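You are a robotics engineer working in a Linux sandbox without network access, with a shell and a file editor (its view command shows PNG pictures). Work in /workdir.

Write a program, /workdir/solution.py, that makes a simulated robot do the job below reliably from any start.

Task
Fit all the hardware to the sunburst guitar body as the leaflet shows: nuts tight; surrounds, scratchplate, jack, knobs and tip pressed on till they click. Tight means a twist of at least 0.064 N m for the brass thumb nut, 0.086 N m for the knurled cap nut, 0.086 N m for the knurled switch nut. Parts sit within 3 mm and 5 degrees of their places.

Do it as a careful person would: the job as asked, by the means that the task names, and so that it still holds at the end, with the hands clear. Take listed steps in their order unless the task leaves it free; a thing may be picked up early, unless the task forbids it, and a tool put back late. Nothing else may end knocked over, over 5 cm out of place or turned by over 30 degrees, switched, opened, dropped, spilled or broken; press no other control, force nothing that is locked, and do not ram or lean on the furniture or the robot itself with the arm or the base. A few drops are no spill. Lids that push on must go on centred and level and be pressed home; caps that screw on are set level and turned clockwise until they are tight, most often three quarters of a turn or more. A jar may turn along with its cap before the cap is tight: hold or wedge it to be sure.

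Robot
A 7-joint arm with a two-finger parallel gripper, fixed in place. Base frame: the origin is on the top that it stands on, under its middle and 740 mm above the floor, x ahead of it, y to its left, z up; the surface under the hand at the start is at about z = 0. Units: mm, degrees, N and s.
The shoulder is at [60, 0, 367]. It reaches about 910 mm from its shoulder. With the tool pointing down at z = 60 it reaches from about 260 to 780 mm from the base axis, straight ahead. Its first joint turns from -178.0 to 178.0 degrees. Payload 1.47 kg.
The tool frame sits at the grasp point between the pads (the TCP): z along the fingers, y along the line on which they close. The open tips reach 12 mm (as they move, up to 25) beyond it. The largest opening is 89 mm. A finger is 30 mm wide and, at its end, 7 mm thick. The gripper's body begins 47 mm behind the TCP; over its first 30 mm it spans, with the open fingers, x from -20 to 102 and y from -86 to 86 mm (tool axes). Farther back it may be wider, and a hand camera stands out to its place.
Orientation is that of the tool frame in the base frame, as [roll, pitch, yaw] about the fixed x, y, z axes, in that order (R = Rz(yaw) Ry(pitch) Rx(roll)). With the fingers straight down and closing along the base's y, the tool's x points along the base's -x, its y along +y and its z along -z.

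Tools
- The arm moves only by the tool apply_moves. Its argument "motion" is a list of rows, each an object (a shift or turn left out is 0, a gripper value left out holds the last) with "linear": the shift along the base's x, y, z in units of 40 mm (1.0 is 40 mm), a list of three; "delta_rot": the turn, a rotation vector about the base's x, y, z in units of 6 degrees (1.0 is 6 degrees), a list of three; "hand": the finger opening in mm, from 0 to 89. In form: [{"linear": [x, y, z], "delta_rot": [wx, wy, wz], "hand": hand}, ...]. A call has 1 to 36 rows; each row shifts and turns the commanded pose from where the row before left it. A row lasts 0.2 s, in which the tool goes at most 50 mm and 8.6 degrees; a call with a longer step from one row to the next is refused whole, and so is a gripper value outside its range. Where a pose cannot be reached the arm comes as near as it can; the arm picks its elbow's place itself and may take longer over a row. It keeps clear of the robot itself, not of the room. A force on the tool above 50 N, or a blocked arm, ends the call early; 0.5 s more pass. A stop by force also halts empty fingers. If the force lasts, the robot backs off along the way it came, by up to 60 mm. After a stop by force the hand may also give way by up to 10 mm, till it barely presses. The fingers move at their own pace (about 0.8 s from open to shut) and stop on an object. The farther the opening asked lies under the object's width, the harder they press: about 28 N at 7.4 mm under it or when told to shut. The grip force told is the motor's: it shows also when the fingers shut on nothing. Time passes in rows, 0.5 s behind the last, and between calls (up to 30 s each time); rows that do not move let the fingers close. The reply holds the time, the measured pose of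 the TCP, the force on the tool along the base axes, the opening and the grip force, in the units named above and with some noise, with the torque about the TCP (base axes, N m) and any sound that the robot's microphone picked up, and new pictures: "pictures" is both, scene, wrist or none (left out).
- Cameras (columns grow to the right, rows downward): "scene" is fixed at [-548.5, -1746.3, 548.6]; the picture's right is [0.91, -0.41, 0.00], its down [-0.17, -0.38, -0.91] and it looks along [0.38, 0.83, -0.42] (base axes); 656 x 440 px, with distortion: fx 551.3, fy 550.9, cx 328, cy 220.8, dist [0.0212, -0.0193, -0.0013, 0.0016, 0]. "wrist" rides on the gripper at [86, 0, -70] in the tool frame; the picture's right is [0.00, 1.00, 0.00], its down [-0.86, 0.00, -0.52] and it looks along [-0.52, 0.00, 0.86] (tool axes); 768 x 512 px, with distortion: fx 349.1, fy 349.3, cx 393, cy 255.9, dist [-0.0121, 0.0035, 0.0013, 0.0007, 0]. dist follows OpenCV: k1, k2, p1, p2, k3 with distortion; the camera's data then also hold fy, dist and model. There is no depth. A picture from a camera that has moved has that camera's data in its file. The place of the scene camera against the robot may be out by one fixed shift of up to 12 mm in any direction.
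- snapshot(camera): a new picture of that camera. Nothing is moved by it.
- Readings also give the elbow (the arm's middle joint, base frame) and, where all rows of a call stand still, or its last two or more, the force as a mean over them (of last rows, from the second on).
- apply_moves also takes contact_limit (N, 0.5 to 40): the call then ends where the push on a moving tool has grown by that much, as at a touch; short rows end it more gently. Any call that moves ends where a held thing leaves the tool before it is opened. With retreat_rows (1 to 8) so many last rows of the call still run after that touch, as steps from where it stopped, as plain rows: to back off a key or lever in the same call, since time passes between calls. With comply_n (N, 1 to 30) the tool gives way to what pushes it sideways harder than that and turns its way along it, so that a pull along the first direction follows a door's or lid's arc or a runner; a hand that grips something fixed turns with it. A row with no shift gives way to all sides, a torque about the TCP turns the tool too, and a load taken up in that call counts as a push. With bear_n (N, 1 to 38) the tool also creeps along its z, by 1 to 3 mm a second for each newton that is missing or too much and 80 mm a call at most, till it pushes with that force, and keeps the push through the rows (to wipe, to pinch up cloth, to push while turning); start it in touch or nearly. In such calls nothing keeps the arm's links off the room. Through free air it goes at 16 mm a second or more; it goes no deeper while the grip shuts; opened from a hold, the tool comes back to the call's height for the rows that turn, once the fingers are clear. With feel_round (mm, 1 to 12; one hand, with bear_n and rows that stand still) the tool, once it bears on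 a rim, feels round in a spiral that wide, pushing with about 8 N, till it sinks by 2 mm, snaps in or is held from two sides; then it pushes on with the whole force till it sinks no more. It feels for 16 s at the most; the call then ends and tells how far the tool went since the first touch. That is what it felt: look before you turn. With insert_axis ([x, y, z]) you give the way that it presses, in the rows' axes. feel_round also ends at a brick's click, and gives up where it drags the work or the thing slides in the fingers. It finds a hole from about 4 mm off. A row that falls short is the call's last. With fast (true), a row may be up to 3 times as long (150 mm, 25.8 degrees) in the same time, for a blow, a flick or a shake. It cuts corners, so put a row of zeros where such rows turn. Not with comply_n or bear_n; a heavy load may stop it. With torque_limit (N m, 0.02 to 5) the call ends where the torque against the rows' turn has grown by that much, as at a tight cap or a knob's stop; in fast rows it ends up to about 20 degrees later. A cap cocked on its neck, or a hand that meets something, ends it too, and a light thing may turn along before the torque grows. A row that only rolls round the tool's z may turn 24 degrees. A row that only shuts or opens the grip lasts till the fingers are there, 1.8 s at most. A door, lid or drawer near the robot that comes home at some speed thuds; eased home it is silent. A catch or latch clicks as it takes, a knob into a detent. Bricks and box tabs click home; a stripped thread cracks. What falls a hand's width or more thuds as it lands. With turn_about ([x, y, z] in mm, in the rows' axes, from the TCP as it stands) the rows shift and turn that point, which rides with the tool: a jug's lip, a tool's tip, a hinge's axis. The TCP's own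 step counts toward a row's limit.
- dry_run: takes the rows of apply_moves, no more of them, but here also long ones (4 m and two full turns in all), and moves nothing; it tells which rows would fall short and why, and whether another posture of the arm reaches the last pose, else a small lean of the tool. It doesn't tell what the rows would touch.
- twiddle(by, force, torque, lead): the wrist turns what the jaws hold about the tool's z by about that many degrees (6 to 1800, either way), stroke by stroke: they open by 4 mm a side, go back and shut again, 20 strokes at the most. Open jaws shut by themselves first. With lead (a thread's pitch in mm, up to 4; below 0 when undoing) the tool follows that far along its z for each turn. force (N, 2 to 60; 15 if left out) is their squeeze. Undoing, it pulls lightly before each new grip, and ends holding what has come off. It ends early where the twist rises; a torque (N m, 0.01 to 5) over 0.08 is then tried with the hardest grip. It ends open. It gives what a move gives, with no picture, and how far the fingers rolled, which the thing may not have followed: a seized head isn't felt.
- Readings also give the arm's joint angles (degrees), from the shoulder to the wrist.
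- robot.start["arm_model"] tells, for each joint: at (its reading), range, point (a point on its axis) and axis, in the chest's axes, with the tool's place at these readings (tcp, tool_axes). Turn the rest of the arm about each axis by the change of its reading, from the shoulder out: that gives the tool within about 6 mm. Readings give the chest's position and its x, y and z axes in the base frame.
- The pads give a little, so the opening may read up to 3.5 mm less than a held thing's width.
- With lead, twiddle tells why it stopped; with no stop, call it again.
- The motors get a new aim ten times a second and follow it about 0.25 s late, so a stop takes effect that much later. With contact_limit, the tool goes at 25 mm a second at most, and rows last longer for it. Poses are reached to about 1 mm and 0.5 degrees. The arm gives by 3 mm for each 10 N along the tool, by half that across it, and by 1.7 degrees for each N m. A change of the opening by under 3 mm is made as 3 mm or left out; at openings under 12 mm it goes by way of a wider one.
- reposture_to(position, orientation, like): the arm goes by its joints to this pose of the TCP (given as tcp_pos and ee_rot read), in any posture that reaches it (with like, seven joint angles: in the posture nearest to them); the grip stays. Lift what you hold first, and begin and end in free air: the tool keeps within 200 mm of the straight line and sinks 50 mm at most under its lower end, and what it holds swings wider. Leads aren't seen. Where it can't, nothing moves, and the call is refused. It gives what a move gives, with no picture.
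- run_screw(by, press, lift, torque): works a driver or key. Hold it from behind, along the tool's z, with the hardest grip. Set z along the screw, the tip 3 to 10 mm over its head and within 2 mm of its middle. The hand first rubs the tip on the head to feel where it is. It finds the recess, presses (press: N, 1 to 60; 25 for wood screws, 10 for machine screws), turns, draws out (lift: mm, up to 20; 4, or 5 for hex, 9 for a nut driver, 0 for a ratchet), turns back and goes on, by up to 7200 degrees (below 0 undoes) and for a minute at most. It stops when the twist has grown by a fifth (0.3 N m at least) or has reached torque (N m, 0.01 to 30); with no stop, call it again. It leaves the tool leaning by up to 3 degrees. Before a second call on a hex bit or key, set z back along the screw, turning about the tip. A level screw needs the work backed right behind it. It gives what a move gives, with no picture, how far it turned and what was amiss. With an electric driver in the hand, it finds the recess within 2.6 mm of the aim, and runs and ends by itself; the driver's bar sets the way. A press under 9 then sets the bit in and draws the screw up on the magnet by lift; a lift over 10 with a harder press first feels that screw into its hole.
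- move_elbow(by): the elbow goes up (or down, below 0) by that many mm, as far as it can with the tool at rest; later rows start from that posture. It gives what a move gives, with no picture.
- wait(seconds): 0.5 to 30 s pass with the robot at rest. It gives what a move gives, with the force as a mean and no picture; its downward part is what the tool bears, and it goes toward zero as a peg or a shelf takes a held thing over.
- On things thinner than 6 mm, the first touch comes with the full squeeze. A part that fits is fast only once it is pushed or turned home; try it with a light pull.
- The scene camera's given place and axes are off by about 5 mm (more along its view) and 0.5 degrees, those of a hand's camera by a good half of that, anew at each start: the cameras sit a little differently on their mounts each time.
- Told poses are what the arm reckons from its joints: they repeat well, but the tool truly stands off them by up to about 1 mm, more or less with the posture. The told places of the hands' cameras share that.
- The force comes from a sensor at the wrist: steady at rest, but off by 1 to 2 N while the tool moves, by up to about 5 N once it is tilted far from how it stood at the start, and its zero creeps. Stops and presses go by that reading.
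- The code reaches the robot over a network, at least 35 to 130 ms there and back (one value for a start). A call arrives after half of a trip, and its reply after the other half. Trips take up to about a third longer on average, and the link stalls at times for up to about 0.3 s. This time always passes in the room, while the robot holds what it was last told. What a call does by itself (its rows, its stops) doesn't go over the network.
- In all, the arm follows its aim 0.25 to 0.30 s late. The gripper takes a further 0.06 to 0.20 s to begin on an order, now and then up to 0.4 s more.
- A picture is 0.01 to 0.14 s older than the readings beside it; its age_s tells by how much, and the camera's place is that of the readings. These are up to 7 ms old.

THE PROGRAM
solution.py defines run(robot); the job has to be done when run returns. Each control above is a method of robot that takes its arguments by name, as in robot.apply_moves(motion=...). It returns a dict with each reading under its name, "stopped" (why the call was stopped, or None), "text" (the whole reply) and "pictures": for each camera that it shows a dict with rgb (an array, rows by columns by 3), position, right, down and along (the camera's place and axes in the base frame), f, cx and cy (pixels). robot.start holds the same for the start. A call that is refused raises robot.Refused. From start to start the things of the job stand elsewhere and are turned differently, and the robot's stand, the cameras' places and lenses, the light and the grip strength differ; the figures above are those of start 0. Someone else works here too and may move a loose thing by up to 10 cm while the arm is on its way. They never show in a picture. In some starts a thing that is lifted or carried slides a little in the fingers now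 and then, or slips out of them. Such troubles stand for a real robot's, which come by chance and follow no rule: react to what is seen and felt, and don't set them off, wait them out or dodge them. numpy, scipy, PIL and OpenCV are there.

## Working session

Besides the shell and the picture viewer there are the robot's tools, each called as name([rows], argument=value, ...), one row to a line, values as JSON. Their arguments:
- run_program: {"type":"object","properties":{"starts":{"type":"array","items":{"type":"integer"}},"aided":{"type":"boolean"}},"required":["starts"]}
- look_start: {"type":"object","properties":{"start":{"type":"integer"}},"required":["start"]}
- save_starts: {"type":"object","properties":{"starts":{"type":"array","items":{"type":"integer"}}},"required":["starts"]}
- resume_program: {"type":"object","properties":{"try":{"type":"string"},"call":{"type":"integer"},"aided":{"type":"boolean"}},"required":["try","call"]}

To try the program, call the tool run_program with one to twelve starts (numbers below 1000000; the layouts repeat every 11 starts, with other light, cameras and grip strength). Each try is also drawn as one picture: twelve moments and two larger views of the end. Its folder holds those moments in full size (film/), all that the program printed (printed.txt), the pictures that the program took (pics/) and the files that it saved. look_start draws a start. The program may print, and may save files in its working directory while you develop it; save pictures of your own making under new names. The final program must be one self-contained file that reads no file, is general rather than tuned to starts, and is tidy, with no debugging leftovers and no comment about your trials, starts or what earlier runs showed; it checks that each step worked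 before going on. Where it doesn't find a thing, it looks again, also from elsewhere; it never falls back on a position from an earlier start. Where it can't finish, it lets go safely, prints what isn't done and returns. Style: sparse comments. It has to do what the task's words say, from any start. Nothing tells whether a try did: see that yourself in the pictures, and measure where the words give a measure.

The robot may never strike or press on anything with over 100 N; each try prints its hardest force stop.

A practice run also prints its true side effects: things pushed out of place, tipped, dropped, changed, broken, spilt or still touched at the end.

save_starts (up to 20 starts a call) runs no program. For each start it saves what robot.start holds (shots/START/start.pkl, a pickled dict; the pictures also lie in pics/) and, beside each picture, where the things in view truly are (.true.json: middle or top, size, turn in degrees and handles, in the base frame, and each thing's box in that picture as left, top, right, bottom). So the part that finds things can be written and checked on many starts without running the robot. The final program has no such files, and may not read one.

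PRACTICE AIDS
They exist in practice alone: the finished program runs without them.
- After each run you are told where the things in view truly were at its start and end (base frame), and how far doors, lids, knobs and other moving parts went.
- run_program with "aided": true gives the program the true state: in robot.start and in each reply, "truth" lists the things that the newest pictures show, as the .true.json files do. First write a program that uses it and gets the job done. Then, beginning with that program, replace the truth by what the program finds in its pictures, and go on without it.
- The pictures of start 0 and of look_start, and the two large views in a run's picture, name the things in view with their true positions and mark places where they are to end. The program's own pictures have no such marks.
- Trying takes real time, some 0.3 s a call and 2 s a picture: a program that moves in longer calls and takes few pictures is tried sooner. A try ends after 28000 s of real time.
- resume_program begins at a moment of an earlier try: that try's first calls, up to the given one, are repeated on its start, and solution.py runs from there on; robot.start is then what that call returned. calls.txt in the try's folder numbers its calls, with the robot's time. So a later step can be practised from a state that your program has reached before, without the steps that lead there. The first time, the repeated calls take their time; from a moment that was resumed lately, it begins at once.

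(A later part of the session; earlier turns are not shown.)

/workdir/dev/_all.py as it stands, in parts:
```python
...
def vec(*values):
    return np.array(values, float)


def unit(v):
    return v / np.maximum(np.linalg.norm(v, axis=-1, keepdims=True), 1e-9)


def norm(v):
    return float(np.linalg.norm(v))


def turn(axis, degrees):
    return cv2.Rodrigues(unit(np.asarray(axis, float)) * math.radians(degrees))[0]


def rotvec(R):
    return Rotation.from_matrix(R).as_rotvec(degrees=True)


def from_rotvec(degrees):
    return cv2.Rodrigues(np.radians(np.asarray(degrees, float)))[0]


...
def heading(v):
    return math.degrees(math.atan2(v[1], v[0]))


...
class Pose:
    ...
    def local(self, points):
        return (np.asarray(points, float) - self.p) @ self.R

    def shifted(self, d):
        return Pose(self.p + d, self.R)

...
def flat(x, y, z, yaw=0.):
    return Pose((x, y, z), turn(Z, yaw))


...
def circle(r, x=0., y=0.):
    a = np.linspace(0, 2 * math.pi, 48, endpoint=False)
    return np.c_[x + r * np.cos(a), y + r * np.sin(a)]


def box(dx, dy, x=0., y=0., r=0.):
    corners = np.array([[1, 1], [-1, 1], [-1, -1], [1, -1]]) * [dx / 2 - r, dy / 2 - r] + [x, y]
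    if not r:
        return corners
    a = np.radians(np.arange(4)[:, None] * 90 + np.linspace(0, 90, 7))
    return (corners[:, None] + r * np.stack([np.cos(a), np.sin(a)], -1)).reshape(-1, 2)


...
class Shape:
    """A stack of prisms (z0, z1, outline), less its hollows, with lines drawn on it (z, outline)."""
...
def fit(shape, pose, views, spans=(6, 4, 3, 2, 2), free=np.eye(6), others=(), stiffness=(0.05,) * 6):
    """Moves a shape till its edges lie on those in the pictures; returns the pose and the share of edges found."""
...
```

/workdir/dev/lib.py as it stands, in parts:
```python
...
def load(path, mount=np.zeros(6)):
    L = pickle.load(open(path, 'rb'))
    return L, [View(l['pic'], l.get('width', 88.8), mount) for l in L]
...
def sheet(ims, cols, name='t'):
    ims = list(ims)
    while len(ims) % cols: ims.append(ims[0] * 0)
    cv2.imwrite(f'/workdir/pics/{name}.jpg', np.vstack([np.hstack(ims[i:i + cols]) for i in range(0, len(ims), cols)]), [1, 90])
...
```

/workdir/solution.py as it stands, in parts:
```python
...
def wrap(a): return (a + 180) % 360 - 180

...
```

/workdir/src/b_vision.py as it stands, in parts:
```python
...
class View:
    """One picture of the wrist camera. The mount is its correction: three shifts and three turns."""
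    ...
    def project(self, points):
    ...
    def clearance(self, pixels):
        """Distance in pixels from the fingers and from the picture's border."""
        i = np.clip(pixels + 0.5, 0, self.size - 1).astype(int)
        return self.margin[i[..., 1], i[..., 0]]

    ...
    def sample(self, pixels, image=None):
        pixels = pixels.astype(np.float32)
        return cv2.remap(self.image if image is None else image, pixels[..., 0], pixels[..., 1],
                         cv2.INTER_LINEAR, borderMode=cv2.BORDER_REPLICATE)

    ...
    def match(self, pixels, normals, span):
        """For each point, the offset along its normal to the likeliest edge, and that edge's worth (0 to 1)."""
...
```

View /workdir/pics/t.jpg

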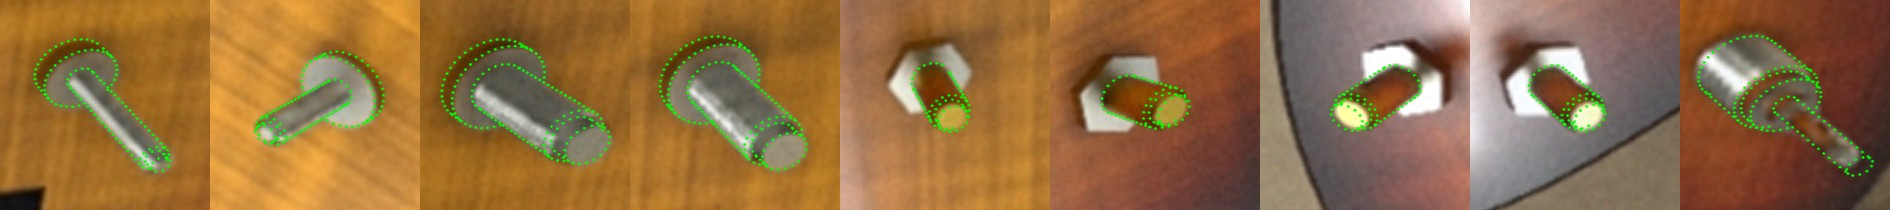

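```bash
cd /workdir
cat > src/c_models.py <<'EOF'


# ---------------------------------------------------------------- the guitar body
# Its frame: the origin lies on the top face amid the bridge pickup's cavity, x points to the neck.

TOP = 45.
BODY = vec((-191, 0), (-178, 70), (-157, 107), (-130, 130), (-97, 144), (-56, 145), (-23, 134), (11, 114), (38, 100),
           (61, 96), (95, 104), (128, 113), (155, 115), (186, 110), (204, 99), (208, 83), (202, 70), (179, 50),
           (173, 36), (179, 26), (179, -27), (159, -31), (145, -44), (155, -56), (176, -68), (179, -78), (169, -95),
           (145, -107), (125, -109), (91, -102), (54, -94), (28, -100), (-6, -120), (-43, -139), (-80, -145),
           (-117, -137), (-151, -115), (-174, -81), (-188, -41))[::-1]
PICKUPS, BATTERY, JACK, SWITCH = ((0, 0), (90, 0)), (78, -69), (-158, -52), (148, 78)
POSTS, STUDS = ((-44, 37), (-44, -37)), ((-90, 41), (-90, -41))
VOLUMES, TONES = ((-88, -80), (-38, -88)), ((-122, -112), (-68, -122))
PLATE_HOLES = ((34, -60), (128, -58), (118, -90))
CAVITIES = [box(39.1, 71.1, *xy) for xy in PICKUPS] + [box(50.1, 28.3, *BATTERY)]
HOLES = [circle(6.45, *JACK)] + [circle(2.35, *xy) for xy in PLATE_HOLES]
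OPENINGS = Shape([], lines=[(0, outline) for outline in CAVITIES + HOLES])
POST = Shape([(0, 3, circle(5.5)), (3, 22.5, circle(2)), (22.5, 24, circle(1.3))], spacing=1)
STUD = Shape([(0, 3, circle(7)), (3, 21, circle(4)), (21, 24, circle(3))], spacing=1)
SHAFT = Shape([(3, 13.5, circle(3)), (13.5, 15.4, circle(2.2))], spacing=1)
TOGGLE = Shape([(0, 9, circle(6)), (9, 11, circle(5)), (11, 24, circle(1.7))], spacing=1)
EOF
cat > src/d_find.py <<'EOF'


# ---------------------------------------------------------------- finding the guitar, calibrating the camera

def plane(frame, x_range, y_range, z, cell):
    x, y = np.meshgrid(np.arange(*x_range, cell), np.arange(*y_range, cell))
    return frame(np.stack([x, y, np.full(x.shape, float(z))], -1))


def find_body(views):
    """Looks for an orange sheet with the three dark cavities in it."""
    cell, half = 3., 210
    grid = plane(Pose(), (-600, 900), (-800, 900), TOP, cell)
    orange = np.zeros(grid.shape[:2], np.float32)
    for view in views:
        pixels = view.project(grid)
        r, g, b = np.moveaxis(view.sample(pixels, view.rgb).astype(np.float32), -1, 0)
        orange = np.maximum(orange, (r - b) / (r + g + b + 60) * (view.clearance(pixels) > 1))
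    found = []
    for yaw in range(0, 360, 3):
        template = np.zeros((int(2 * half / cell) + 1,) * 2, np.float32)
        for sign, outlines in ((1, [BODY * 0.85]), (-1, CAVITIES)):
            for outline in outlines:
                corners = (outline @ turn(Z, yaw)[:2, :2].T + half) / cell
                cv2.fillPoly(template, [np.round(corners * 16).astype(np.int32)], sign, shift=4)
        template = (template > 0) / (template > 0).sum() - (template < 0) / (template < 0).sum()
        _, score, _, (i, j) = cv2.minMaxLoc(cv2.filter2D(orange, -1, template.astype(np.float32)))
        found.append((score, yaw, *grid[j, i]))
    score, yaw, x, y, z = max(found)
    if score < 0.1:
        return None
    body, score = fit(OPENINGS, flat(x, y, z, yaw), views, (8, 6, 4, 3, 3), np.eye(6)[[0, 1, 5]])
    return body if score > 0.2 else None


def calibrate(views, body, mount):
    """Solves for the camera's mount and the body's pose together, from views of the body's openings."""
    state = np.r_[mount, body.p, body.yaw, 0, 0]

    def placed(state):
        return Pose(state[6:9], from_rotvec([*state[10:], 0]) @ turn(Z, state[9]))

    def errors(state, found):
        rows = [state[:3] / 3, state[3:6] * 2, state[10:] * 30]
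        for view, points, targets, normals, weights in found:
            view.calibrate(state[:6], mask=False)
            rows.append(((view.project(placed(state)(points)) - targets) * normals).sum(1) * weights)
        return np.concatenate(rows)

    for span in (12, 8, 5, 3, 2):
        found = []
        for view in views:
            view.calibrate(state[:6], mask=False)
            points, pixels, normals, weights = view.outline(OPENINGS, placed(state))
            if len(points) > 8:
                offsets, worth = view.match(pixels, normals, span)
                found.append((view, placed(state).local(points), pixels + normals * offsets[:, None], normals,
                              np.sqrt(weights * worth)))
        state = least_squares(errors, state, args=(found,), loss='cauchy', f_scale=span / 4, max_nfev=10).x
    miss = float(np.median(np.abs(errors(state, found))))
    for view in views:
        view.calibrate(state[:6])
    return state[:6], placed(state), miss
EOF
cat > src/e_arm.py <<'EOF'


# ---------------------------------------------------------------- the arm

def pointing(yaw, lean=0.):
    """Fingers down, the camera on the side of that heading; a lean swings the tips to that side."""
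    return turn(Z, yaw) @ turn(Y, -lean) @ np.diag([1., -1, -1])


def azimuth(point):
    return heading(point - vec(60, 0, 0))


def viewpoint(target, distance, yaw, slant):
    """The tool's pose from which the camera sees the target from that heading, so far off the vertical."""
    R = pointing(yaw, 31.2 - slant)
    return Pose(target - R @ (View.NOMINAL.p + View.NOMINAL.axis * distance), R)


class Arm:
    def __init__(self, robot):
        self.robot = robot
        self.read(robot.start)
        self.aim = self.pose
        self.mount = np.zeros(6)
        model, chest = robot.start['arm_model'], vec(*robot.start['chest position'])
        self.home, self.limits = np.array(model['at']), np.array(model['range'])
        self.pivots, self.axes = model['point'] + chest, unit(np.array(model['axis']))
        self.home_pose = Pose(model['tcp'] + chest, np.array(model['tool_axes']).T)

    def read(self, reply):
        self.reply = reply
        self.pose = Pose(reply['tcp_pos'], Rotation.from_euler('xyz', reply['ee_rot'], degrees=True).as_matrix())
        self.joints, self.width = np.array(reply['joint angles']), reply['width']
        self.force = np.array(reply.get('mean force', reply['wrist_force']))
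        return reply

    def forward(self, joints):
        moved, pivots, axes = Pose(), [], []
        for pivot, axis, change in zip(self.pivots, self.axes, joints - self.home):
            pivots.append(moved(pivot))
            axes.append(moved.R @ axis)
            R = from_rotvec(axis * change)
            moved = moved @ Pose(pivot - R @ pivot, R)
        return moved @ self.home_pose, np.array(pivots), np.array(axes)

    def posture(self, pose):
        """Joint angles for the pose with the elbow up, or None."""
        side = azimuth(pose.p - 200 * pose.axis)
        joints = vec(side, 0, 0, 120, 0, 55, np.clip(wrap(side - heading(np.cross(pose.R[:, 1], -Z))), -170, 170))
        for _ in range(40):
            at, pivots, axes = self.forward(joints)
            error = np.r_[(pose.p - at.p) / 200, cv2.Rodrigues(pose.R @ at.R.T)[0].ravel()]
            if np.abs(error).max() < 2e-3:
                return joints
            slope = np.vstack([np.cross(axes, at.p - pivots).T / 200, axes.T])
            step = slope.T @ np.linalg.solve(slope @ slope.T + 1e-3 * np.eye(6), error)
            joints = np.clip(joints + np.degrees(step) / max(1, np.abs(step).max() / 0.3), *(self.limits + [2, -2]).T)
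        return None

    @staticmethod
    def rows(start, poses, stride=45., swivel=8.4):
        rows = []
        for pose in poses:
            shift, spin = pose.p - start.p, rotvec(pose.R @ start.R.T)
            count = max(1, math.ceil(norm(shift) / stride), math.ceil(norm(spin) / swivel))
            rows += [{'linear': (shift / count / 40).tolist(), 'delta_rot': (spin / count / 6).tolist()}
                     for _ in range(count)]
            start = pose
        return rows

    def move(self, *poses, stride=45., hand=None, rest=0, **options):
        """Goes through the poses in straight lines; tells whether it got to the last."""
        rows = self.rows(self.aim, poses, stride) + [{} for _ in range(rest)]
        if hand is not None:
            rows[0]['hand'] = float(np.clip(hand, 0, 89))
        for i in range(0, len(rows), 36):
            if self.read(self.robot.apply_moves(motion=rows[i:i + 36], **options))['stopped']:
                self.aim = self.pose
                return False
        self.aim = poses[-1]
        miss = norm(self.aim.p - self.pose.p) + 2 * norm(rotvec(self.aim.R @ self.pose.R.T))
        if miss > 4:
            self.aim = self.pose
        return miss < 8

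    def jump(self, pose):
        """Goes by the joints, with the elbow up if that can be done."""
        goal = dict(position=pose.p.tolist(), orientation=Rotation.from_matrix(pose.R).as_euler('xyz', degrees=True).tolist())
        joints = self.posture(pose)
        for options in ([] if joints is None else [{'like': joints.tolist()}]) + [{}]:
            try:
                stopped = self.read(self.robot.reposture_to(**goal, **options))['stopped']
            except self.robot.Refused:
                continue
            self.aim = self.pose if stopped else pose
            return not stopped
        return False

    def look(self):
        """A picture with the arm at rest."""
        picture = self.read(self.robot.apply_moves(motion=[{}], pictures='wrist'))['pictures']['wrist']
        return View(picture, self.width, self.mount)
EOF
cat > dev/build.py <<'EOF'
"usage: build.py [exp.py]  -> solution.py = src/* (+ dev hooks + experiment)"
import glob, sys
s = ''.join(open(f).read() for f in sorted(glob.glob('/workdir/src/*.py')))
if len(sys.argv) > 1:
    s += open('/workdir/dev/hooks.py').read()
    for f in sys.argv[1:]:
        if f != '-': s += '\n' + open(f).read()
open('/workdir/solution.py', 'w').write(s); compile(s, 's', 'exec')
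EOF
cat > dev/hooks.py <<'EOF'

# ---- development hooks
import pickle, time, traceback, sys
np.set_printoptions(suppress=True, precision=2, linewidth=170)
LOG = []; TAG = ['']
_look = Arm.look
def look(self):
    v = _look(self)
    pic = self.reply['pictures']['wrist']
    LOG.append(dict(tag=TAG[0], pic=pic, width=self.width, q=self.joints, p=self.pose.p, R=self.pose.R, truth=self.reply.get('truth'), mount=self.mount.copy(), time=self.reply['time']))
    v.index = len(LOG) - 1
    return v
Arm.look = look
_out = open('out.txt', 'w')
def say(*a):
    print(*a, file=_out, flush=True)
def save(): pickle.dump(LOG, open('log.pkl', 'wb'))
def guarded(f):
    def run(robot):
        t = time.time()
        try: f(robot)
        except Exception: say(traceback.format_exc()); print('CRASH', traceback.format_exc()[-300:])
        say('real time', round(time.time() - t)); save()
    return run
EOF
cat > dev/x1.py <<'EOF'
@guarded
def run(robot):
    a = Arm(robot)
    a.move(a.pose.shifted([0, 0, 430 - a.pose.p[2]]))
    V = []; TAG[0] = 'high'
    for az in (-45, 10, 60, 110):
        if a.jump(viewpoint(vec(60, 0, 0) + turn(Z, az) @ vec(440, 0, 0), 560, az, 0)): V.append(a.look())
        else: say('no', az)
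    G = find_body(V); say(G.p, G.yaw)
    C = []; TAG[0] = 'cal'
    t = G([30, 0, 0]); az = azimuth(t)
    for d, yaw, sl in ((290, -100, 31), (270, -50, 20), (300, 0, 35), (330, 0, 8), (270, 50, 20), (290, 100, 31), (290, 150, 31)):
        if a.jump(viewpoint(t, d, az + yaw, sl)): C.append(a.look())
        else: say('no', d, yaw)
    a.mount, G, miss = calibrate(C, G, a.mount); say('G', a.mount, G.p, G.yaw, miss)
    LOG[0]['G'] = (a.mount, G.p, G.R)
EOF
python3 dev/build.py dev/x1.py
```

```text
(no output)
```

run_program(starts=[10], aided=true)

```text
start 10: the program ran to its end; ended at 32 s after 24 calls; force stops 0; side effects: none; picture: runs/008_start10/film.png
truly, at the start (base frame, mm): guitar bridge middle [521.0, 278.0, 7.0], turned 3.0 degrees; guitar tailpiece middle [258.0, 133.0, 7.0], turned -39.0 degrees; nickel humbucker middle [-214.0, 531.0, 13.0], turned -42.0 degrees; black humbucker middle [-191.0, 232.0, 13.0], turned 64.0 degrees; blue block battery middle [342.0, 198.0, 9.0], turned 46.0 degrees; black switch washer middle [366.0, 6.0, 18.0], turned -45.0 degrees; cream pickup surround middle [-151.0, 620.0, 4.0], turned -118.0 degrees; cream scratchplate middle [429.0, 158.0, 7.0], turned -48.0 degrees; knurled switch nut middle [334.0, 97.0, 14.0], turned -75.0 degrees; amber switch tip middle [394.0, 5.0, 19.0], turned 2.0 degrees; gold volume knob middle [230.0, 143.0, 12.0], turned 52.0 degrees; gold volume knob middle [486.0, 7.0, 8.0], turned -135.0 degrees; black tone knob middle [472.0, 72.0, 8.0], turned -90.0 degrees; black tone knob middle [439.0, 238.0, 8.0], turned -1.0 degrees; round jack cup middle [508.0, 103.0, 11.0], turned -119.0 degrees; purple plug middle [469.0, -63.0, 10.0], turned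 162.0 degrees
truly, at the end (base frame, mm): guitar bridge middle [521.0, 278.0, 7.0], turned 3.0 degrees; guitar tailpiece middle [258.0, 133.0, 7.0], turned -39.0 degrees; nickel humbucker middle [-214.0, 531.0, 13.0], turned -42.0 degrees; black humbucker middle [-191.0, 232.0, 13.0], turned 64.0 degrees; blue block battery middle [342.0, 198.0, 9.0], turned 46.0 degrees; black switch washer middle [366.0, 6.0, 18.0], turned -45.0 degrees; knurled cap nut middle [286.0, 38.0, 16.0], turned -44.0 degrees; brass thumb nut middle [320.0, 54.0, 17.0], turned -50.0 degrees; knurled cap nut middle [320.0, -14.0, 16.0], turned -35.0 degrees; cream pickup surround middle [-151.0, 620.0, 4.0], turned -118.0 degrees; cream pickup surround middle [6.0, 678.0, 4.0], turned -40.0 degrees; cream scratchplate middle [429.0, 158.0, 7.0], turned -48.0 degrees; knurled switch nut middle [334.0, 97.0, 14.0], turned -75.0 degrees; amber switch tip middle [394.0, 5.0, 19.0], turned 2.0 degrees; gold volume knob middle [230.0, 143.0, 12.0], turned 52.0 degrees; gold volume knob middle [486.0, 7.0, 8.0], turned -135.0 degrees
```

```bash
cd /workdir
cat runs/008_start10/out.txt; cat >> dev/lib.py <<'EOF'
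def loadG(path):
    L, V = load(path); m, p, R = L[0]['G']
    for v in V: v.calibrate(m)
    return L, V, Pose(p, R)
def mosaic(V, G, ur, vr, z, cell, grid=100):
    P = plane(G, ur, vr, z - TOP, cell); best = np.zeros(P.shape[:2]); im = np.zeros(P.shape, 'u1')
    for v in V:
        px = v.project(P); d = v.pose.p - P; w = np.minimum(v.clearance(px) / 10, 1) * (d[..., 2] / np.linalg.norm(d, axis=-1)) ** 2 / d[..., 2]
        m = w > best; im[m] = v.sample(px, v.rgb)[m]; best[m] = w[m]
    im = im[::-1, :, ::-1].copy()
    for u in range(math.ceil(ur[0] / grid) * grid, ur[1], grid):
        for w in range(math.ceil(vr[0] / grid) * grid, vr[1], grid):
            c = (int((u - ur[0]) / cell), int((vr[1] - w) / cell)); cv2.circle(im, c, 1, (0, 255, 0), -1)
            if w < vr[0] + grid: cv2.putText(im, str(u), c, 0, .4, (0, 255, 0))
            if u < ur[0] + grid: cv2.putText(im, str(w), c, 0, .4, (0, 255, 0))
    return im
EOF
python3 - <<'EOF'
exec(open('/workdir/dev/lib.py').read())
L,V,G=loadG('runs/008_start10/log.pkl')
cv2.imwrite('pics/t.jpg',mosaic(V[:4],G,(-650,950),(-500,500),0,1))
EOF
```

```text
[ -5.21 356.72  45.  ] -142.17615595068918
no 290 150
G [-0.66 -5.17 -0.78 -1.1   0.33  1.16] [ -2.63 354.8   45.07] -143.3415331610303 0.40280607767089904
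real time 28
```

View /workdir/pics/t.jpg

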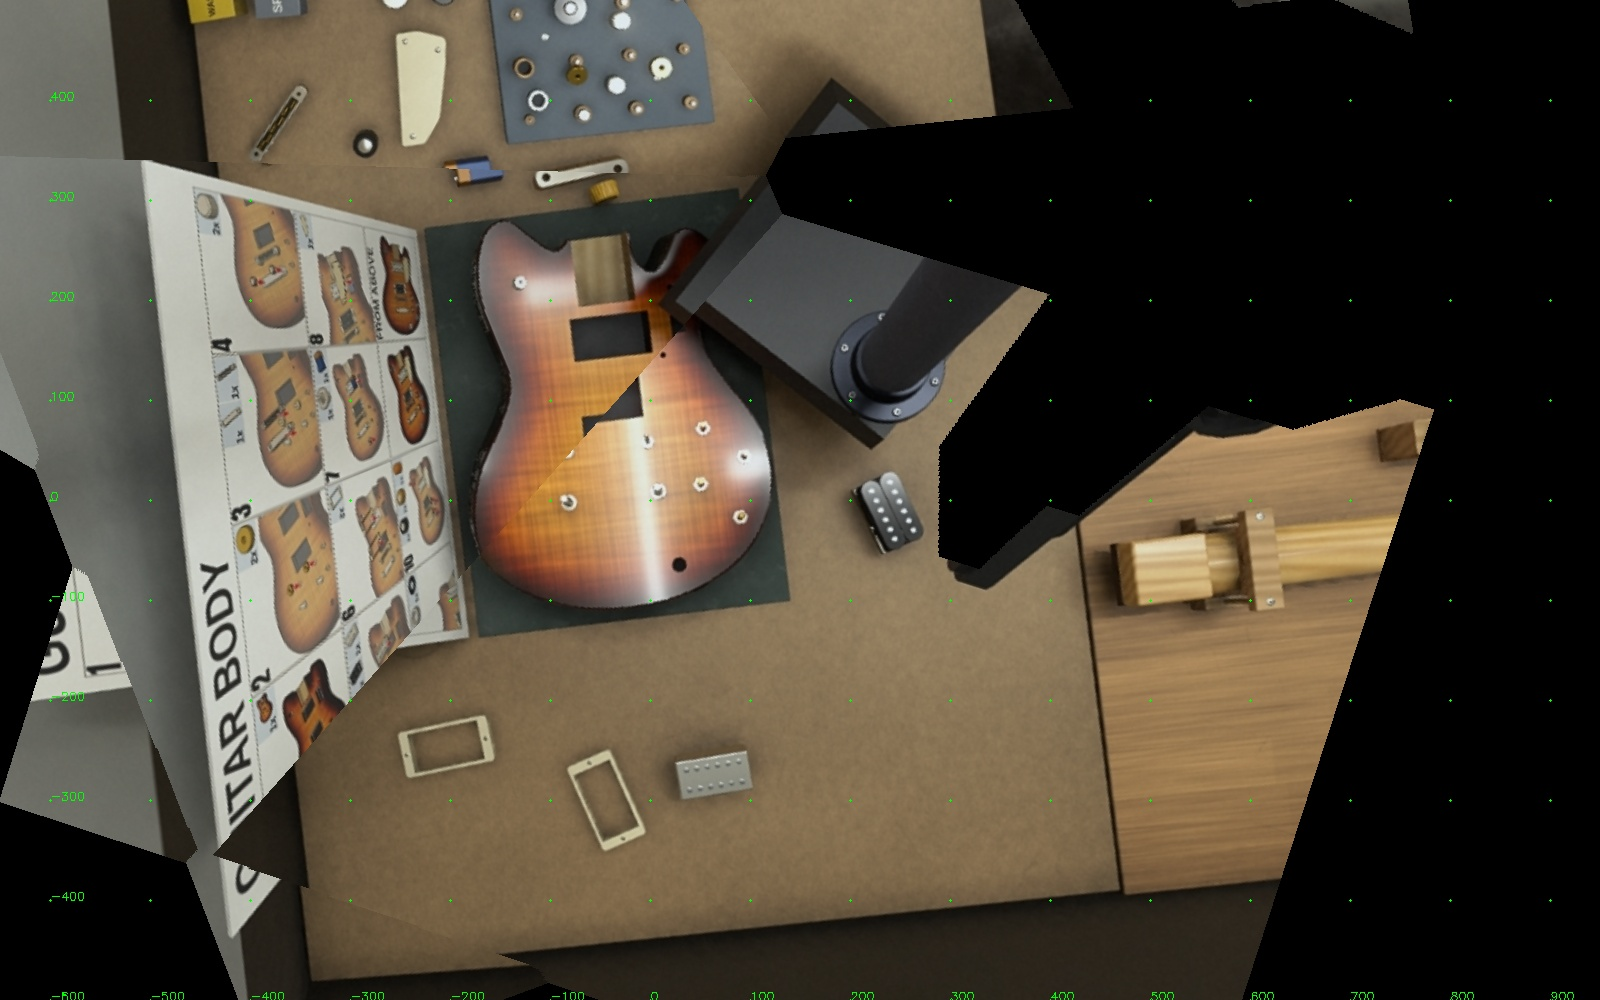

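```bash
cd /workdir; python3 - <<'EOF'
s=open('src/d_find.py').read()
a=s.index('def find_body'); b=s.index('def calibrate')
s=s[:a]+'''def find_body(views):
    """Looks for a bright sheet with dark cavities on a dark mat; the guess whose edges fit best wins."""
    cell, half = 4., 280
    grid = plane(Pose(), (-600, 900), (-800, 900), TOP, cell)
    red, seen = np.zeros((2,) + grid.shape[:2], np.float32)
    for view in views:
        pixels = view.project(grid)
        clear = view.clearance(pixels) > 1
        red += np.log(np.minimum(view.sample(pixels, view.rgb)[..., 0], 170) + 20.) * clear
        seen += clear
    red = np.where(seen > 0, red / np.maximum(seen, 1), red.sum() / seen.sum()).astype(np.float32)
    regions = ((2, [box(400, 280, 8, -4)]), (0, [BODY]), (1, [BODY * 0.8]), (3, CAVITIES))
    guesses = []
    for yaw in range(0, 360, 3):
        labels = np.zeros((int(2 * half / cell) + 1,) * 2, np.uint8)
        for label, outlines in regions:
            for outline in outlines:
                corners = (outline @ turn(Z, yaw)[:2, :2].T + half) / cell
                cv2.fillPoly(labels, [np.round(corners * 16).astype(np.int32)], label, shift=4)
        template = sum(weight * (labels == n) / (labels == n).sum() for n, weight in ((1, 1), (2, -0.4), (3, -0.6)))
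        _, score, _, (i, j) = cv2.minMaxLoc(cv2.filter2D(red, -1, template.astype(np.float32)))
        guesses.append((score, yaw, grid[j, i]))
    peaks = [guess for i, guess in enumerate(guesses) if guess[0] >= max(guesses[i - 1][0], guesses[(i + 1) % 120][0])]
    fits = []
    for _, yaw, point in sorted(peaks, key=lambda guess: -guess[0])[:5]:
        each = [fit(OPENINGS, flat(*point, yaw), [view], (10, 7, 4, 3, 2), np.eye(6)[[0, 1, 5]]) for view in views
                if view.clearance(view.project(point)) > 25]
        fits += each
    body, score = max(fits, key=lambda found: found[1], default=(None, 0))
    return body if score > 0.5 else None


'''+s[b:]
open('src/d_find.py','w').write(s)
EOF
python3 - <<'EOF'
exec(open('/workdir/dev/lib.py').read())
L,V=load('runs/008_start10/log.pkl')
t=time.time(); G=find_body(V[:4]); print(G.p,G.yaw,time.time()-t)
m,G,miss=calibrate(V[4:],G,np.zeros(6)); print(m,G.p,G.yaw,miss)
for v in V: v.calibrate(m)
L[0]['G']=(m,G.p,G.R); pickle.dump(L,open('runs/008_start10/log.pkl','wb'))
a=mosaic(V[1:2],G,(-100,800),(-450,450),0,1)
b=mosaic(V[3:4],Pose([0,0,45]),(-300,300),(-150,450),100,2/3,50)
cv2.imwrite('pics/t.jpg',np.hstack([a,b]))
EOF
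```

```text
[ 78.7  320.71  45.  ] -45.362624064330426 0.9122345447540283
[ 0.05  1.46  0.45 -0.09  0.31 -0.43] [ 82.3  320.7   45.59] -44.966609126964144 0.09912879113055259
```

View /workdir/pics/t.jpg

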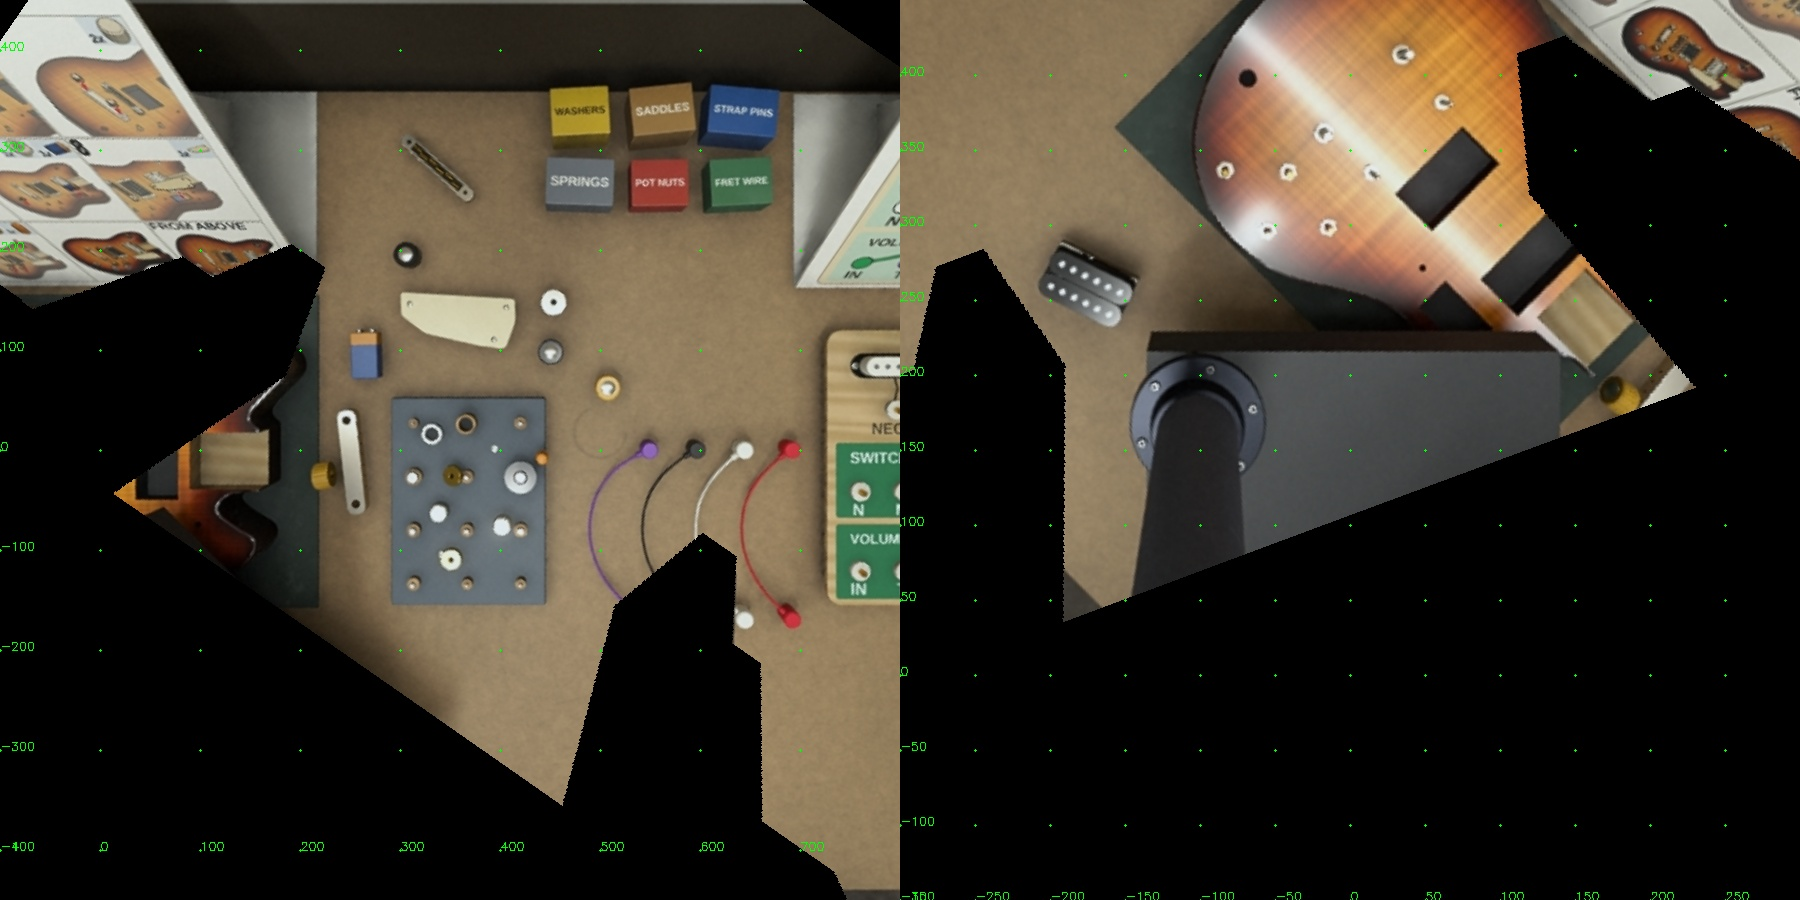

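```bash
cd /workdir
cat > dev/common.py <<'EOF'
def setup(robot):
    a = Arm(robot)
    a.move(a.pose.shifted([0, 0, 430 - a.pose.p[2]]))
    V = []; TAG[0] = 'high'
    for az in (10, 60):
        if a.jump(viewpoint(vec(60, 0, 0) + turn(Z, az) @ vec(440, 0, 0), 560, az, 0)): V.append(a.look())
        else: say('no', az)
    G = find_body(V); say(G.p, G.yaw)
    C = []; TAG[0] = 'cal'
    t = G([30, 0, 0]); az = azimuth(t)
    for d, yaw, sl in ((290, -100, 31), (270, -50, 20), (300, 0, 35), (330, 0, 8), (270, 50, 20), (290, 100, 31)):
        if a.jump(viewpoint(t, d, az + yaw, sl)): C.append(a.look())
        else: say('no', d, yaw)
    a.mount, G, miss = calibrate(C, G, a.mount); say('G', a.mount, G.p, G.yaw, miss)
    LOG[0]['G'] = (a.mount, G.p, G.R); TAG[0] = ''
    return a, G
def P(a, t=''):
    r = a.reply
    say(t, 't', r['time'], a.pose.p, r['ee_rot'], 'F', a.force, 'M', r['moment'], 'w', a.width, 'g', r['grasp_force'], r['stopped'] or '', {k: v for k, v in r.items() if k not in ('stopped','text','time','tcp_pos','ee_rot','wrist_force','moment','width','grasp_force','joint angles','elbow','chest position','chest axes','truth','pictures','mean force',"joints allow a turn about the tool's z of")} or '')
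EOF
cat > dev/x2.py <<'EOF'
@guarded
def run(robot):
    a, G = setup(robot)
    TAG[0] = 'low'
    for t, d, yaw, sl in (([140, 200, 60], 220, 0, 62), ([130, 215, 60], 220, 110, 62), ([140, 215, 60], 200, 45, 45)):
        if a.jump(viewpoint(vec(*t), d, yaw, sl)): a.look(); say(a.joints)
        else: say('no', t)
    p = G([0, 0, 0])
    R = pointing(G.yaw + 90)
    say(a.jump(Pose(p + [0, 0, 130], R)))
    for name, uv in (('bat', BATTERY), ('cav2', (90, 0)), ('pot', TONES[1]), ('pot', VOLUMES[1]), ('hole', PLATE_HOLES[0])):
        for yaw in (0, 45, 90, 135):
            q = G([*uv, 0]); rows = a.rows(a.aim, [Pose(q + [0, 0, 130], pointing(yaw))], 300, 60) + a.rows(Pose(q + [0, 0, 130], pointing(yaw)), [Pose(q + [0, 0, 25], pointing(yaw))], 200)
            rows[0]['hand'] = 30
            say(name, q, yaw, robot.dry_run(motion=rows)['text'])
    a.move(a.aim, hand=0, rest=3)
    a.move(Pose(p + [0, 0, 40], R)); a.move(Pose(p + [0, 0, 15], R), contact_limit=5, stride=5); P(a, 'in'); a.look()
    for lim in (8, 8, 8):
        a.move(a.aim.shifted(G.R @ [-20, 0, 0]), contact_limit=lim, stride=2); P(a, 'push'); a.read(robot.wait(seconds=.5)); P(a)
    a.move(Pose(p + [0, 0, 15], R)); a.move(Pose(p + [0, 0, 130], R), hand=0); a.move(a.aim, hand=89)
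    a.jump(viewpoint(G([30, 0, 0]), 300, 45, 20)); g, s = fit(OPENINGS, G, [a.look()], (12, 8, 4, 2), np.eye(6)[[0, 1, 5]]); say(g.p, g.yaw, s)
EOF
python3 dev/build.py dev/common.py dev/x2.py
```

```text
(no output)
```

run_program(starts=[3], aided=true)

```text
start 3: the program ran to its end; ended at 59 s after 59 calls; force stops 0; side effects: none; picture: runs/009_start3/film.png
truly, at the start (base frame, mm): guitar bridge middle [230.0, -130.0, 7.0], turned 68.0 degrees; guitar tailpiece middle [320.0, 128.0, 7.0], turned -45.0 degrees; black humbucker middle [-145.0, 383.0, 13.0], turned -22.0 degrees; blue block battery middle [484.0, 258.0, 9.0], turned 116.0 degrees; black switch washer middle [401.0, -29.0, 18.0], turned -45.0 degrees; brass thumb nut middle [340.0, -89.0, 13.0], turned -41.0 degrees; knurled cap nut middle [354.0, -42.0, 16.0], turned -62.0 degrees; cream pickup surround middle [-264.0, 354.0, 4.0], turned 80.0 degrees; cream scratchplate middle [527.0, 75.0, 7.0], turned 167.0 degrees; knurled switch nut middle [327.0, 65.0, 14.0], turned -45.0 degrees; amber switch tip middle [471.0, 196.0, 6.0], turned 65.0 degrees; gold volume knob middle [481.0, 143.0, 8.0], turned -28.0 degrees; gold volume knob middle [239.0, -38.0, 21.0], turned 45.0 degrees; black tone knob middle [427.0, -68.0, 8.0], turned 138.0 degrees; black tone knob middle [351.0, 23.0, 18.0], turned -160.0 degrees; round jack cup middle [369.0, 103.0, 21.0], turned 17.0 degrees
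truly, at the end (base frame, mm): guitar bridge middle [230.0, -130.0, 7.0], turned 68.0 degrees; guitar tailpiece middle [320.0, 128.0, 7.0], turned -45.0 degrees; nickel humbucker middle [-77.0, 447.0, 13.0], turned 19.0 degrees; black humbucker middle [-145.0, 383.0, 13.0], turned -22.0 degrees; blue block battery middle [484.0, 258.0, 9.0], turned 116.0 degrees; black switch washer middle [401.0, -29.0, 18.0], turned -45.0 degrees; brass thumb nut middle [304.0, -74.0, 13.0], turned -40.0 degrees; knurled cap nut middle [292.0, -13.0, 16.0], turned -52.0 degrees; brass thumb nut middle [340.0, -89.0, 13.0], turned -41.0 degrees; knurled cap nut middle [354.0, -42.0, 16.0], turned -62.0 degrees; cream pickup surround middle [-264.0, 354.0, 4.0], turned 80.0 degrees; cream pickup surround middle [-188.0, 525.0, 4.0], turned -16.0 degrees; cream scratchplate middle [527.0, 75.0, 7.0], turned 167.0 degrees; knurled switch nut middle [327.0, 65.0, 14.0], turned -45.0 degrees; amber switch tip middle [471.0, 196.0, 6.0], turned 65.0 degrees; gold volume knob middle [481.0, 143.0, 8.0], turned -28.0 degrees
```

```bash
cd /workdir; cut -c1-260 runs/009_start3/out.txt; python3 - <<'EOF'
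exec(open('/workdir/dev/lib.py').read())
L,V,G=loadG('runs/009_start3/log.pkl')
ims=[]
for l,v in zip(L,V):
    if l['tag']=='low' and len(ims)<3:
        im=(255*(v.rgb[:,:,::-1]/255.)**.7).astype('u1')
        for z in (65,70,100):
            for p in v.project(vec(*[(140,y,z) for y in range(100,216,5)],*[(x,215,z) for x in range(0,141,5)])): cv2.circle(im,tuple(p.astype(int)),1,(0,255,0),-1)
        ims.append(im[::-1,::-1])
im=mosaic(V[2:8],Pose([0,0,45]),(-100,284),(100,356),45,.5,50); ims.append(im)
sheet(ims,2)
EOF
```

```text
[118.54 279.22  45.  ] -45.22776682096047
G [-1.61 -3.2   3.54  0.17 -0.32  0.24] [118.89 286.17  45.3 ] -45.41356532532151 0.1357434046345377
[ 45.6   0.7  -8.6 150.8  22.   56.1  20.2]
[ 85.6   9.7   3.7 138.3 -12.6  61.9 -11.5]
[ 62.   -8.9   1.2 157.7   6.4  44.7  12.8]
True
bat [124.5  182.18  45.29] 0 would fall short: row 2 (row 2: the arm would meet the robot's body; short by 47.0 mm and 0.0 degrees; no clear posture reaches the last pose from here)
bat [124.5  182.18  45.29] 45 would fall short: row 2 (row 2: the arm would meet the robot's body; short by 47.0 mm and 0.0 degrees; no clear posture reaches the last pose from here)
bat [124.5  182.18  45.29] 90 would fall short: row 2 (row 2: the arm would meet the robot's body; short by 47.0 mm and 0.0 degrees; no clear posture reaches the last pose from here)
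bat [124.5  182.18  45.29] 135 would fall short: row 3 (row 3: the arm would meet the robot's body; short by 47.0 mm and 0.0 degrees; no clear posture reaches the last pose from here)
cav2 [182.07 222.07  45.29] 0 every row is in reach
cav2 [182.07 222.07  45.29] 45 every row is in reach
cav2 [182.07 222.07  45.29] 90 would fall short: row 2 (row 2: the arm would meet the robot's body; short by 47.0 mm and 0.0 degrees; no clear posture reaches the last pose from here)
cav2 [182.07 222.07  45.29] 135 would fall short: row 3 (row 3: the arm would meet the robot's body; short by 47.0 mm and 0.0 degrees; no clear posture reaches the last pose from here)
pot [-15.74 248.95  45.31] 0 would fall short: row 2 (row 2: the arm would meet the robot's body; short by 47.0 mm and 0.0 degrees; no clear posture reaches the last pose from here)
pot [-15.74 248.95  45.31] 45 would fall short: row 2 (row 2: the arm would meet the robot's body; short by 47.0 mm and 0.0 degrees; no clear posture reaches the last pose from here)
pot [-15.74 248.95  45.31] 90 every row is in reach
pot [-15.74 248.95  45.31] 135 would fall short: row 3 (row 3: the arm would meet the robot's body; short by 47.0 mm and 0.0 degrees; no clear posture reaches the last pose from here)
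pot [ 29.54 251.45  45.31] 0 would fall short: row 2 (row 2: the arm would meet the robot's body; short by 47.0 mm and 0.0 degrees; no clear posture reaches the last pose from here)
pot [ 29.54 251.45  45.31] 45 would fall short: row 2 (row 2: the arm would meet the robot's body; short by 47.0 mm and 0.0 degrees; no clear posture reaches the last pose from here)
pot [ 29.54 251.45  45.31] 90 every row is in reach
pot [ 29.54 251.45  45.31] 135 would fall short: row 3 (row 3: the arm would meet the robot's body; short by 47.0 mm and 0.0 degrees; no clear posture reaches the last pose from here)
hole [100.02 219.83  45.3 ] 0 would fall short: row 2 (row 2: the arm would meet the robot's body; short by 47.0 mm and 0.0 degrees; no clear posture reaches the last pose from here)
hole [100.02 219.83  45.3 ] 45 would fall short: row 2 (row 2: the arm would meet the robot's body; short by 47.0 mm and 0.0 degrees; no clear posture reaches the last pose from here)
hole [100.02 219.83  45.3 ] 90 would fall short: row 2 (row 2: the arm would meet the robot's body; short by 47.0 mm and 0.0 degrees; no clear posture reaches the last pose from here)
hole [100.02 219.83  45.3 ] 135 would fall short: row 3 (row 3: the arm would meet the robot's body; short by 47.0 mm and 0.0 degrees; no clear posture reaches the last pose from here)
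in t 44.3 [118.8 285.8  60.2] [-179.9, 0.2, 44.7] F [0.3 0.  0.2] M [0.0, 0.03, 0.0] w 0.0 g 22.5  
push t 47.1 [114.  290.9  60.2] [-179.9, 0.1, 44.7] F [ 0.8 -0.2  0.4] M [-0.02, 0.02, 0.0] w 0.0 g 22.5 stopped in row 7: the force on the tool changed by as much as was asked; the commanded pose now lies on the row's line, as far along as the tool got {'stop
 t 48.2 [113.9 290.8  60.2] [-179.9, 0.1, 44.7] F [ 0.53 -0.08  0.13] M [0.03, 0.02, 0.0] w 0.0 g 22.6  
push t 49.5 [114.  290.9  60.2] [179.9, 0.3, 44.4] F [ 0.8 -0.5  0.1] M [0.01, 0.02, 0.01] w 0.0 g 22.3 stopped in row 4: the force on the tool changed by as much as was asked; the commanded pose now lies on the row's line, as far along as the tool got {'stopp
 t 50.6 [113.9 290.9  60.1] [179.9, 0.3, 44.4] F [ 0.58 -0.18  0.18] M [0.01, 0.03, 0.0] w 0.0 g 22.6  
push t 52.0 [113.9 290.8  60. ] [-180.0, 0.2, 44.3] F [ 0.7 -0.5  0. ] M [-0.01, 0.05, 0.01] w 0.0 g 22.4 stopped in row 4: the force on the tool changed by as much as was asked; the commanded pose now lies on the row's line, as far along as the tool got {'sto
 t 53.0 [113.9 290.8  60. ] [-179.9, 0.2, 44.8] F [ 0.29 -0.01  0.17] M [0.02, 0.03, 0.0] w 0.0 g 23.0  
[118.94 286.05  45.3 ] -45.364863576515596 0.8112110213915774
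real time 50
```

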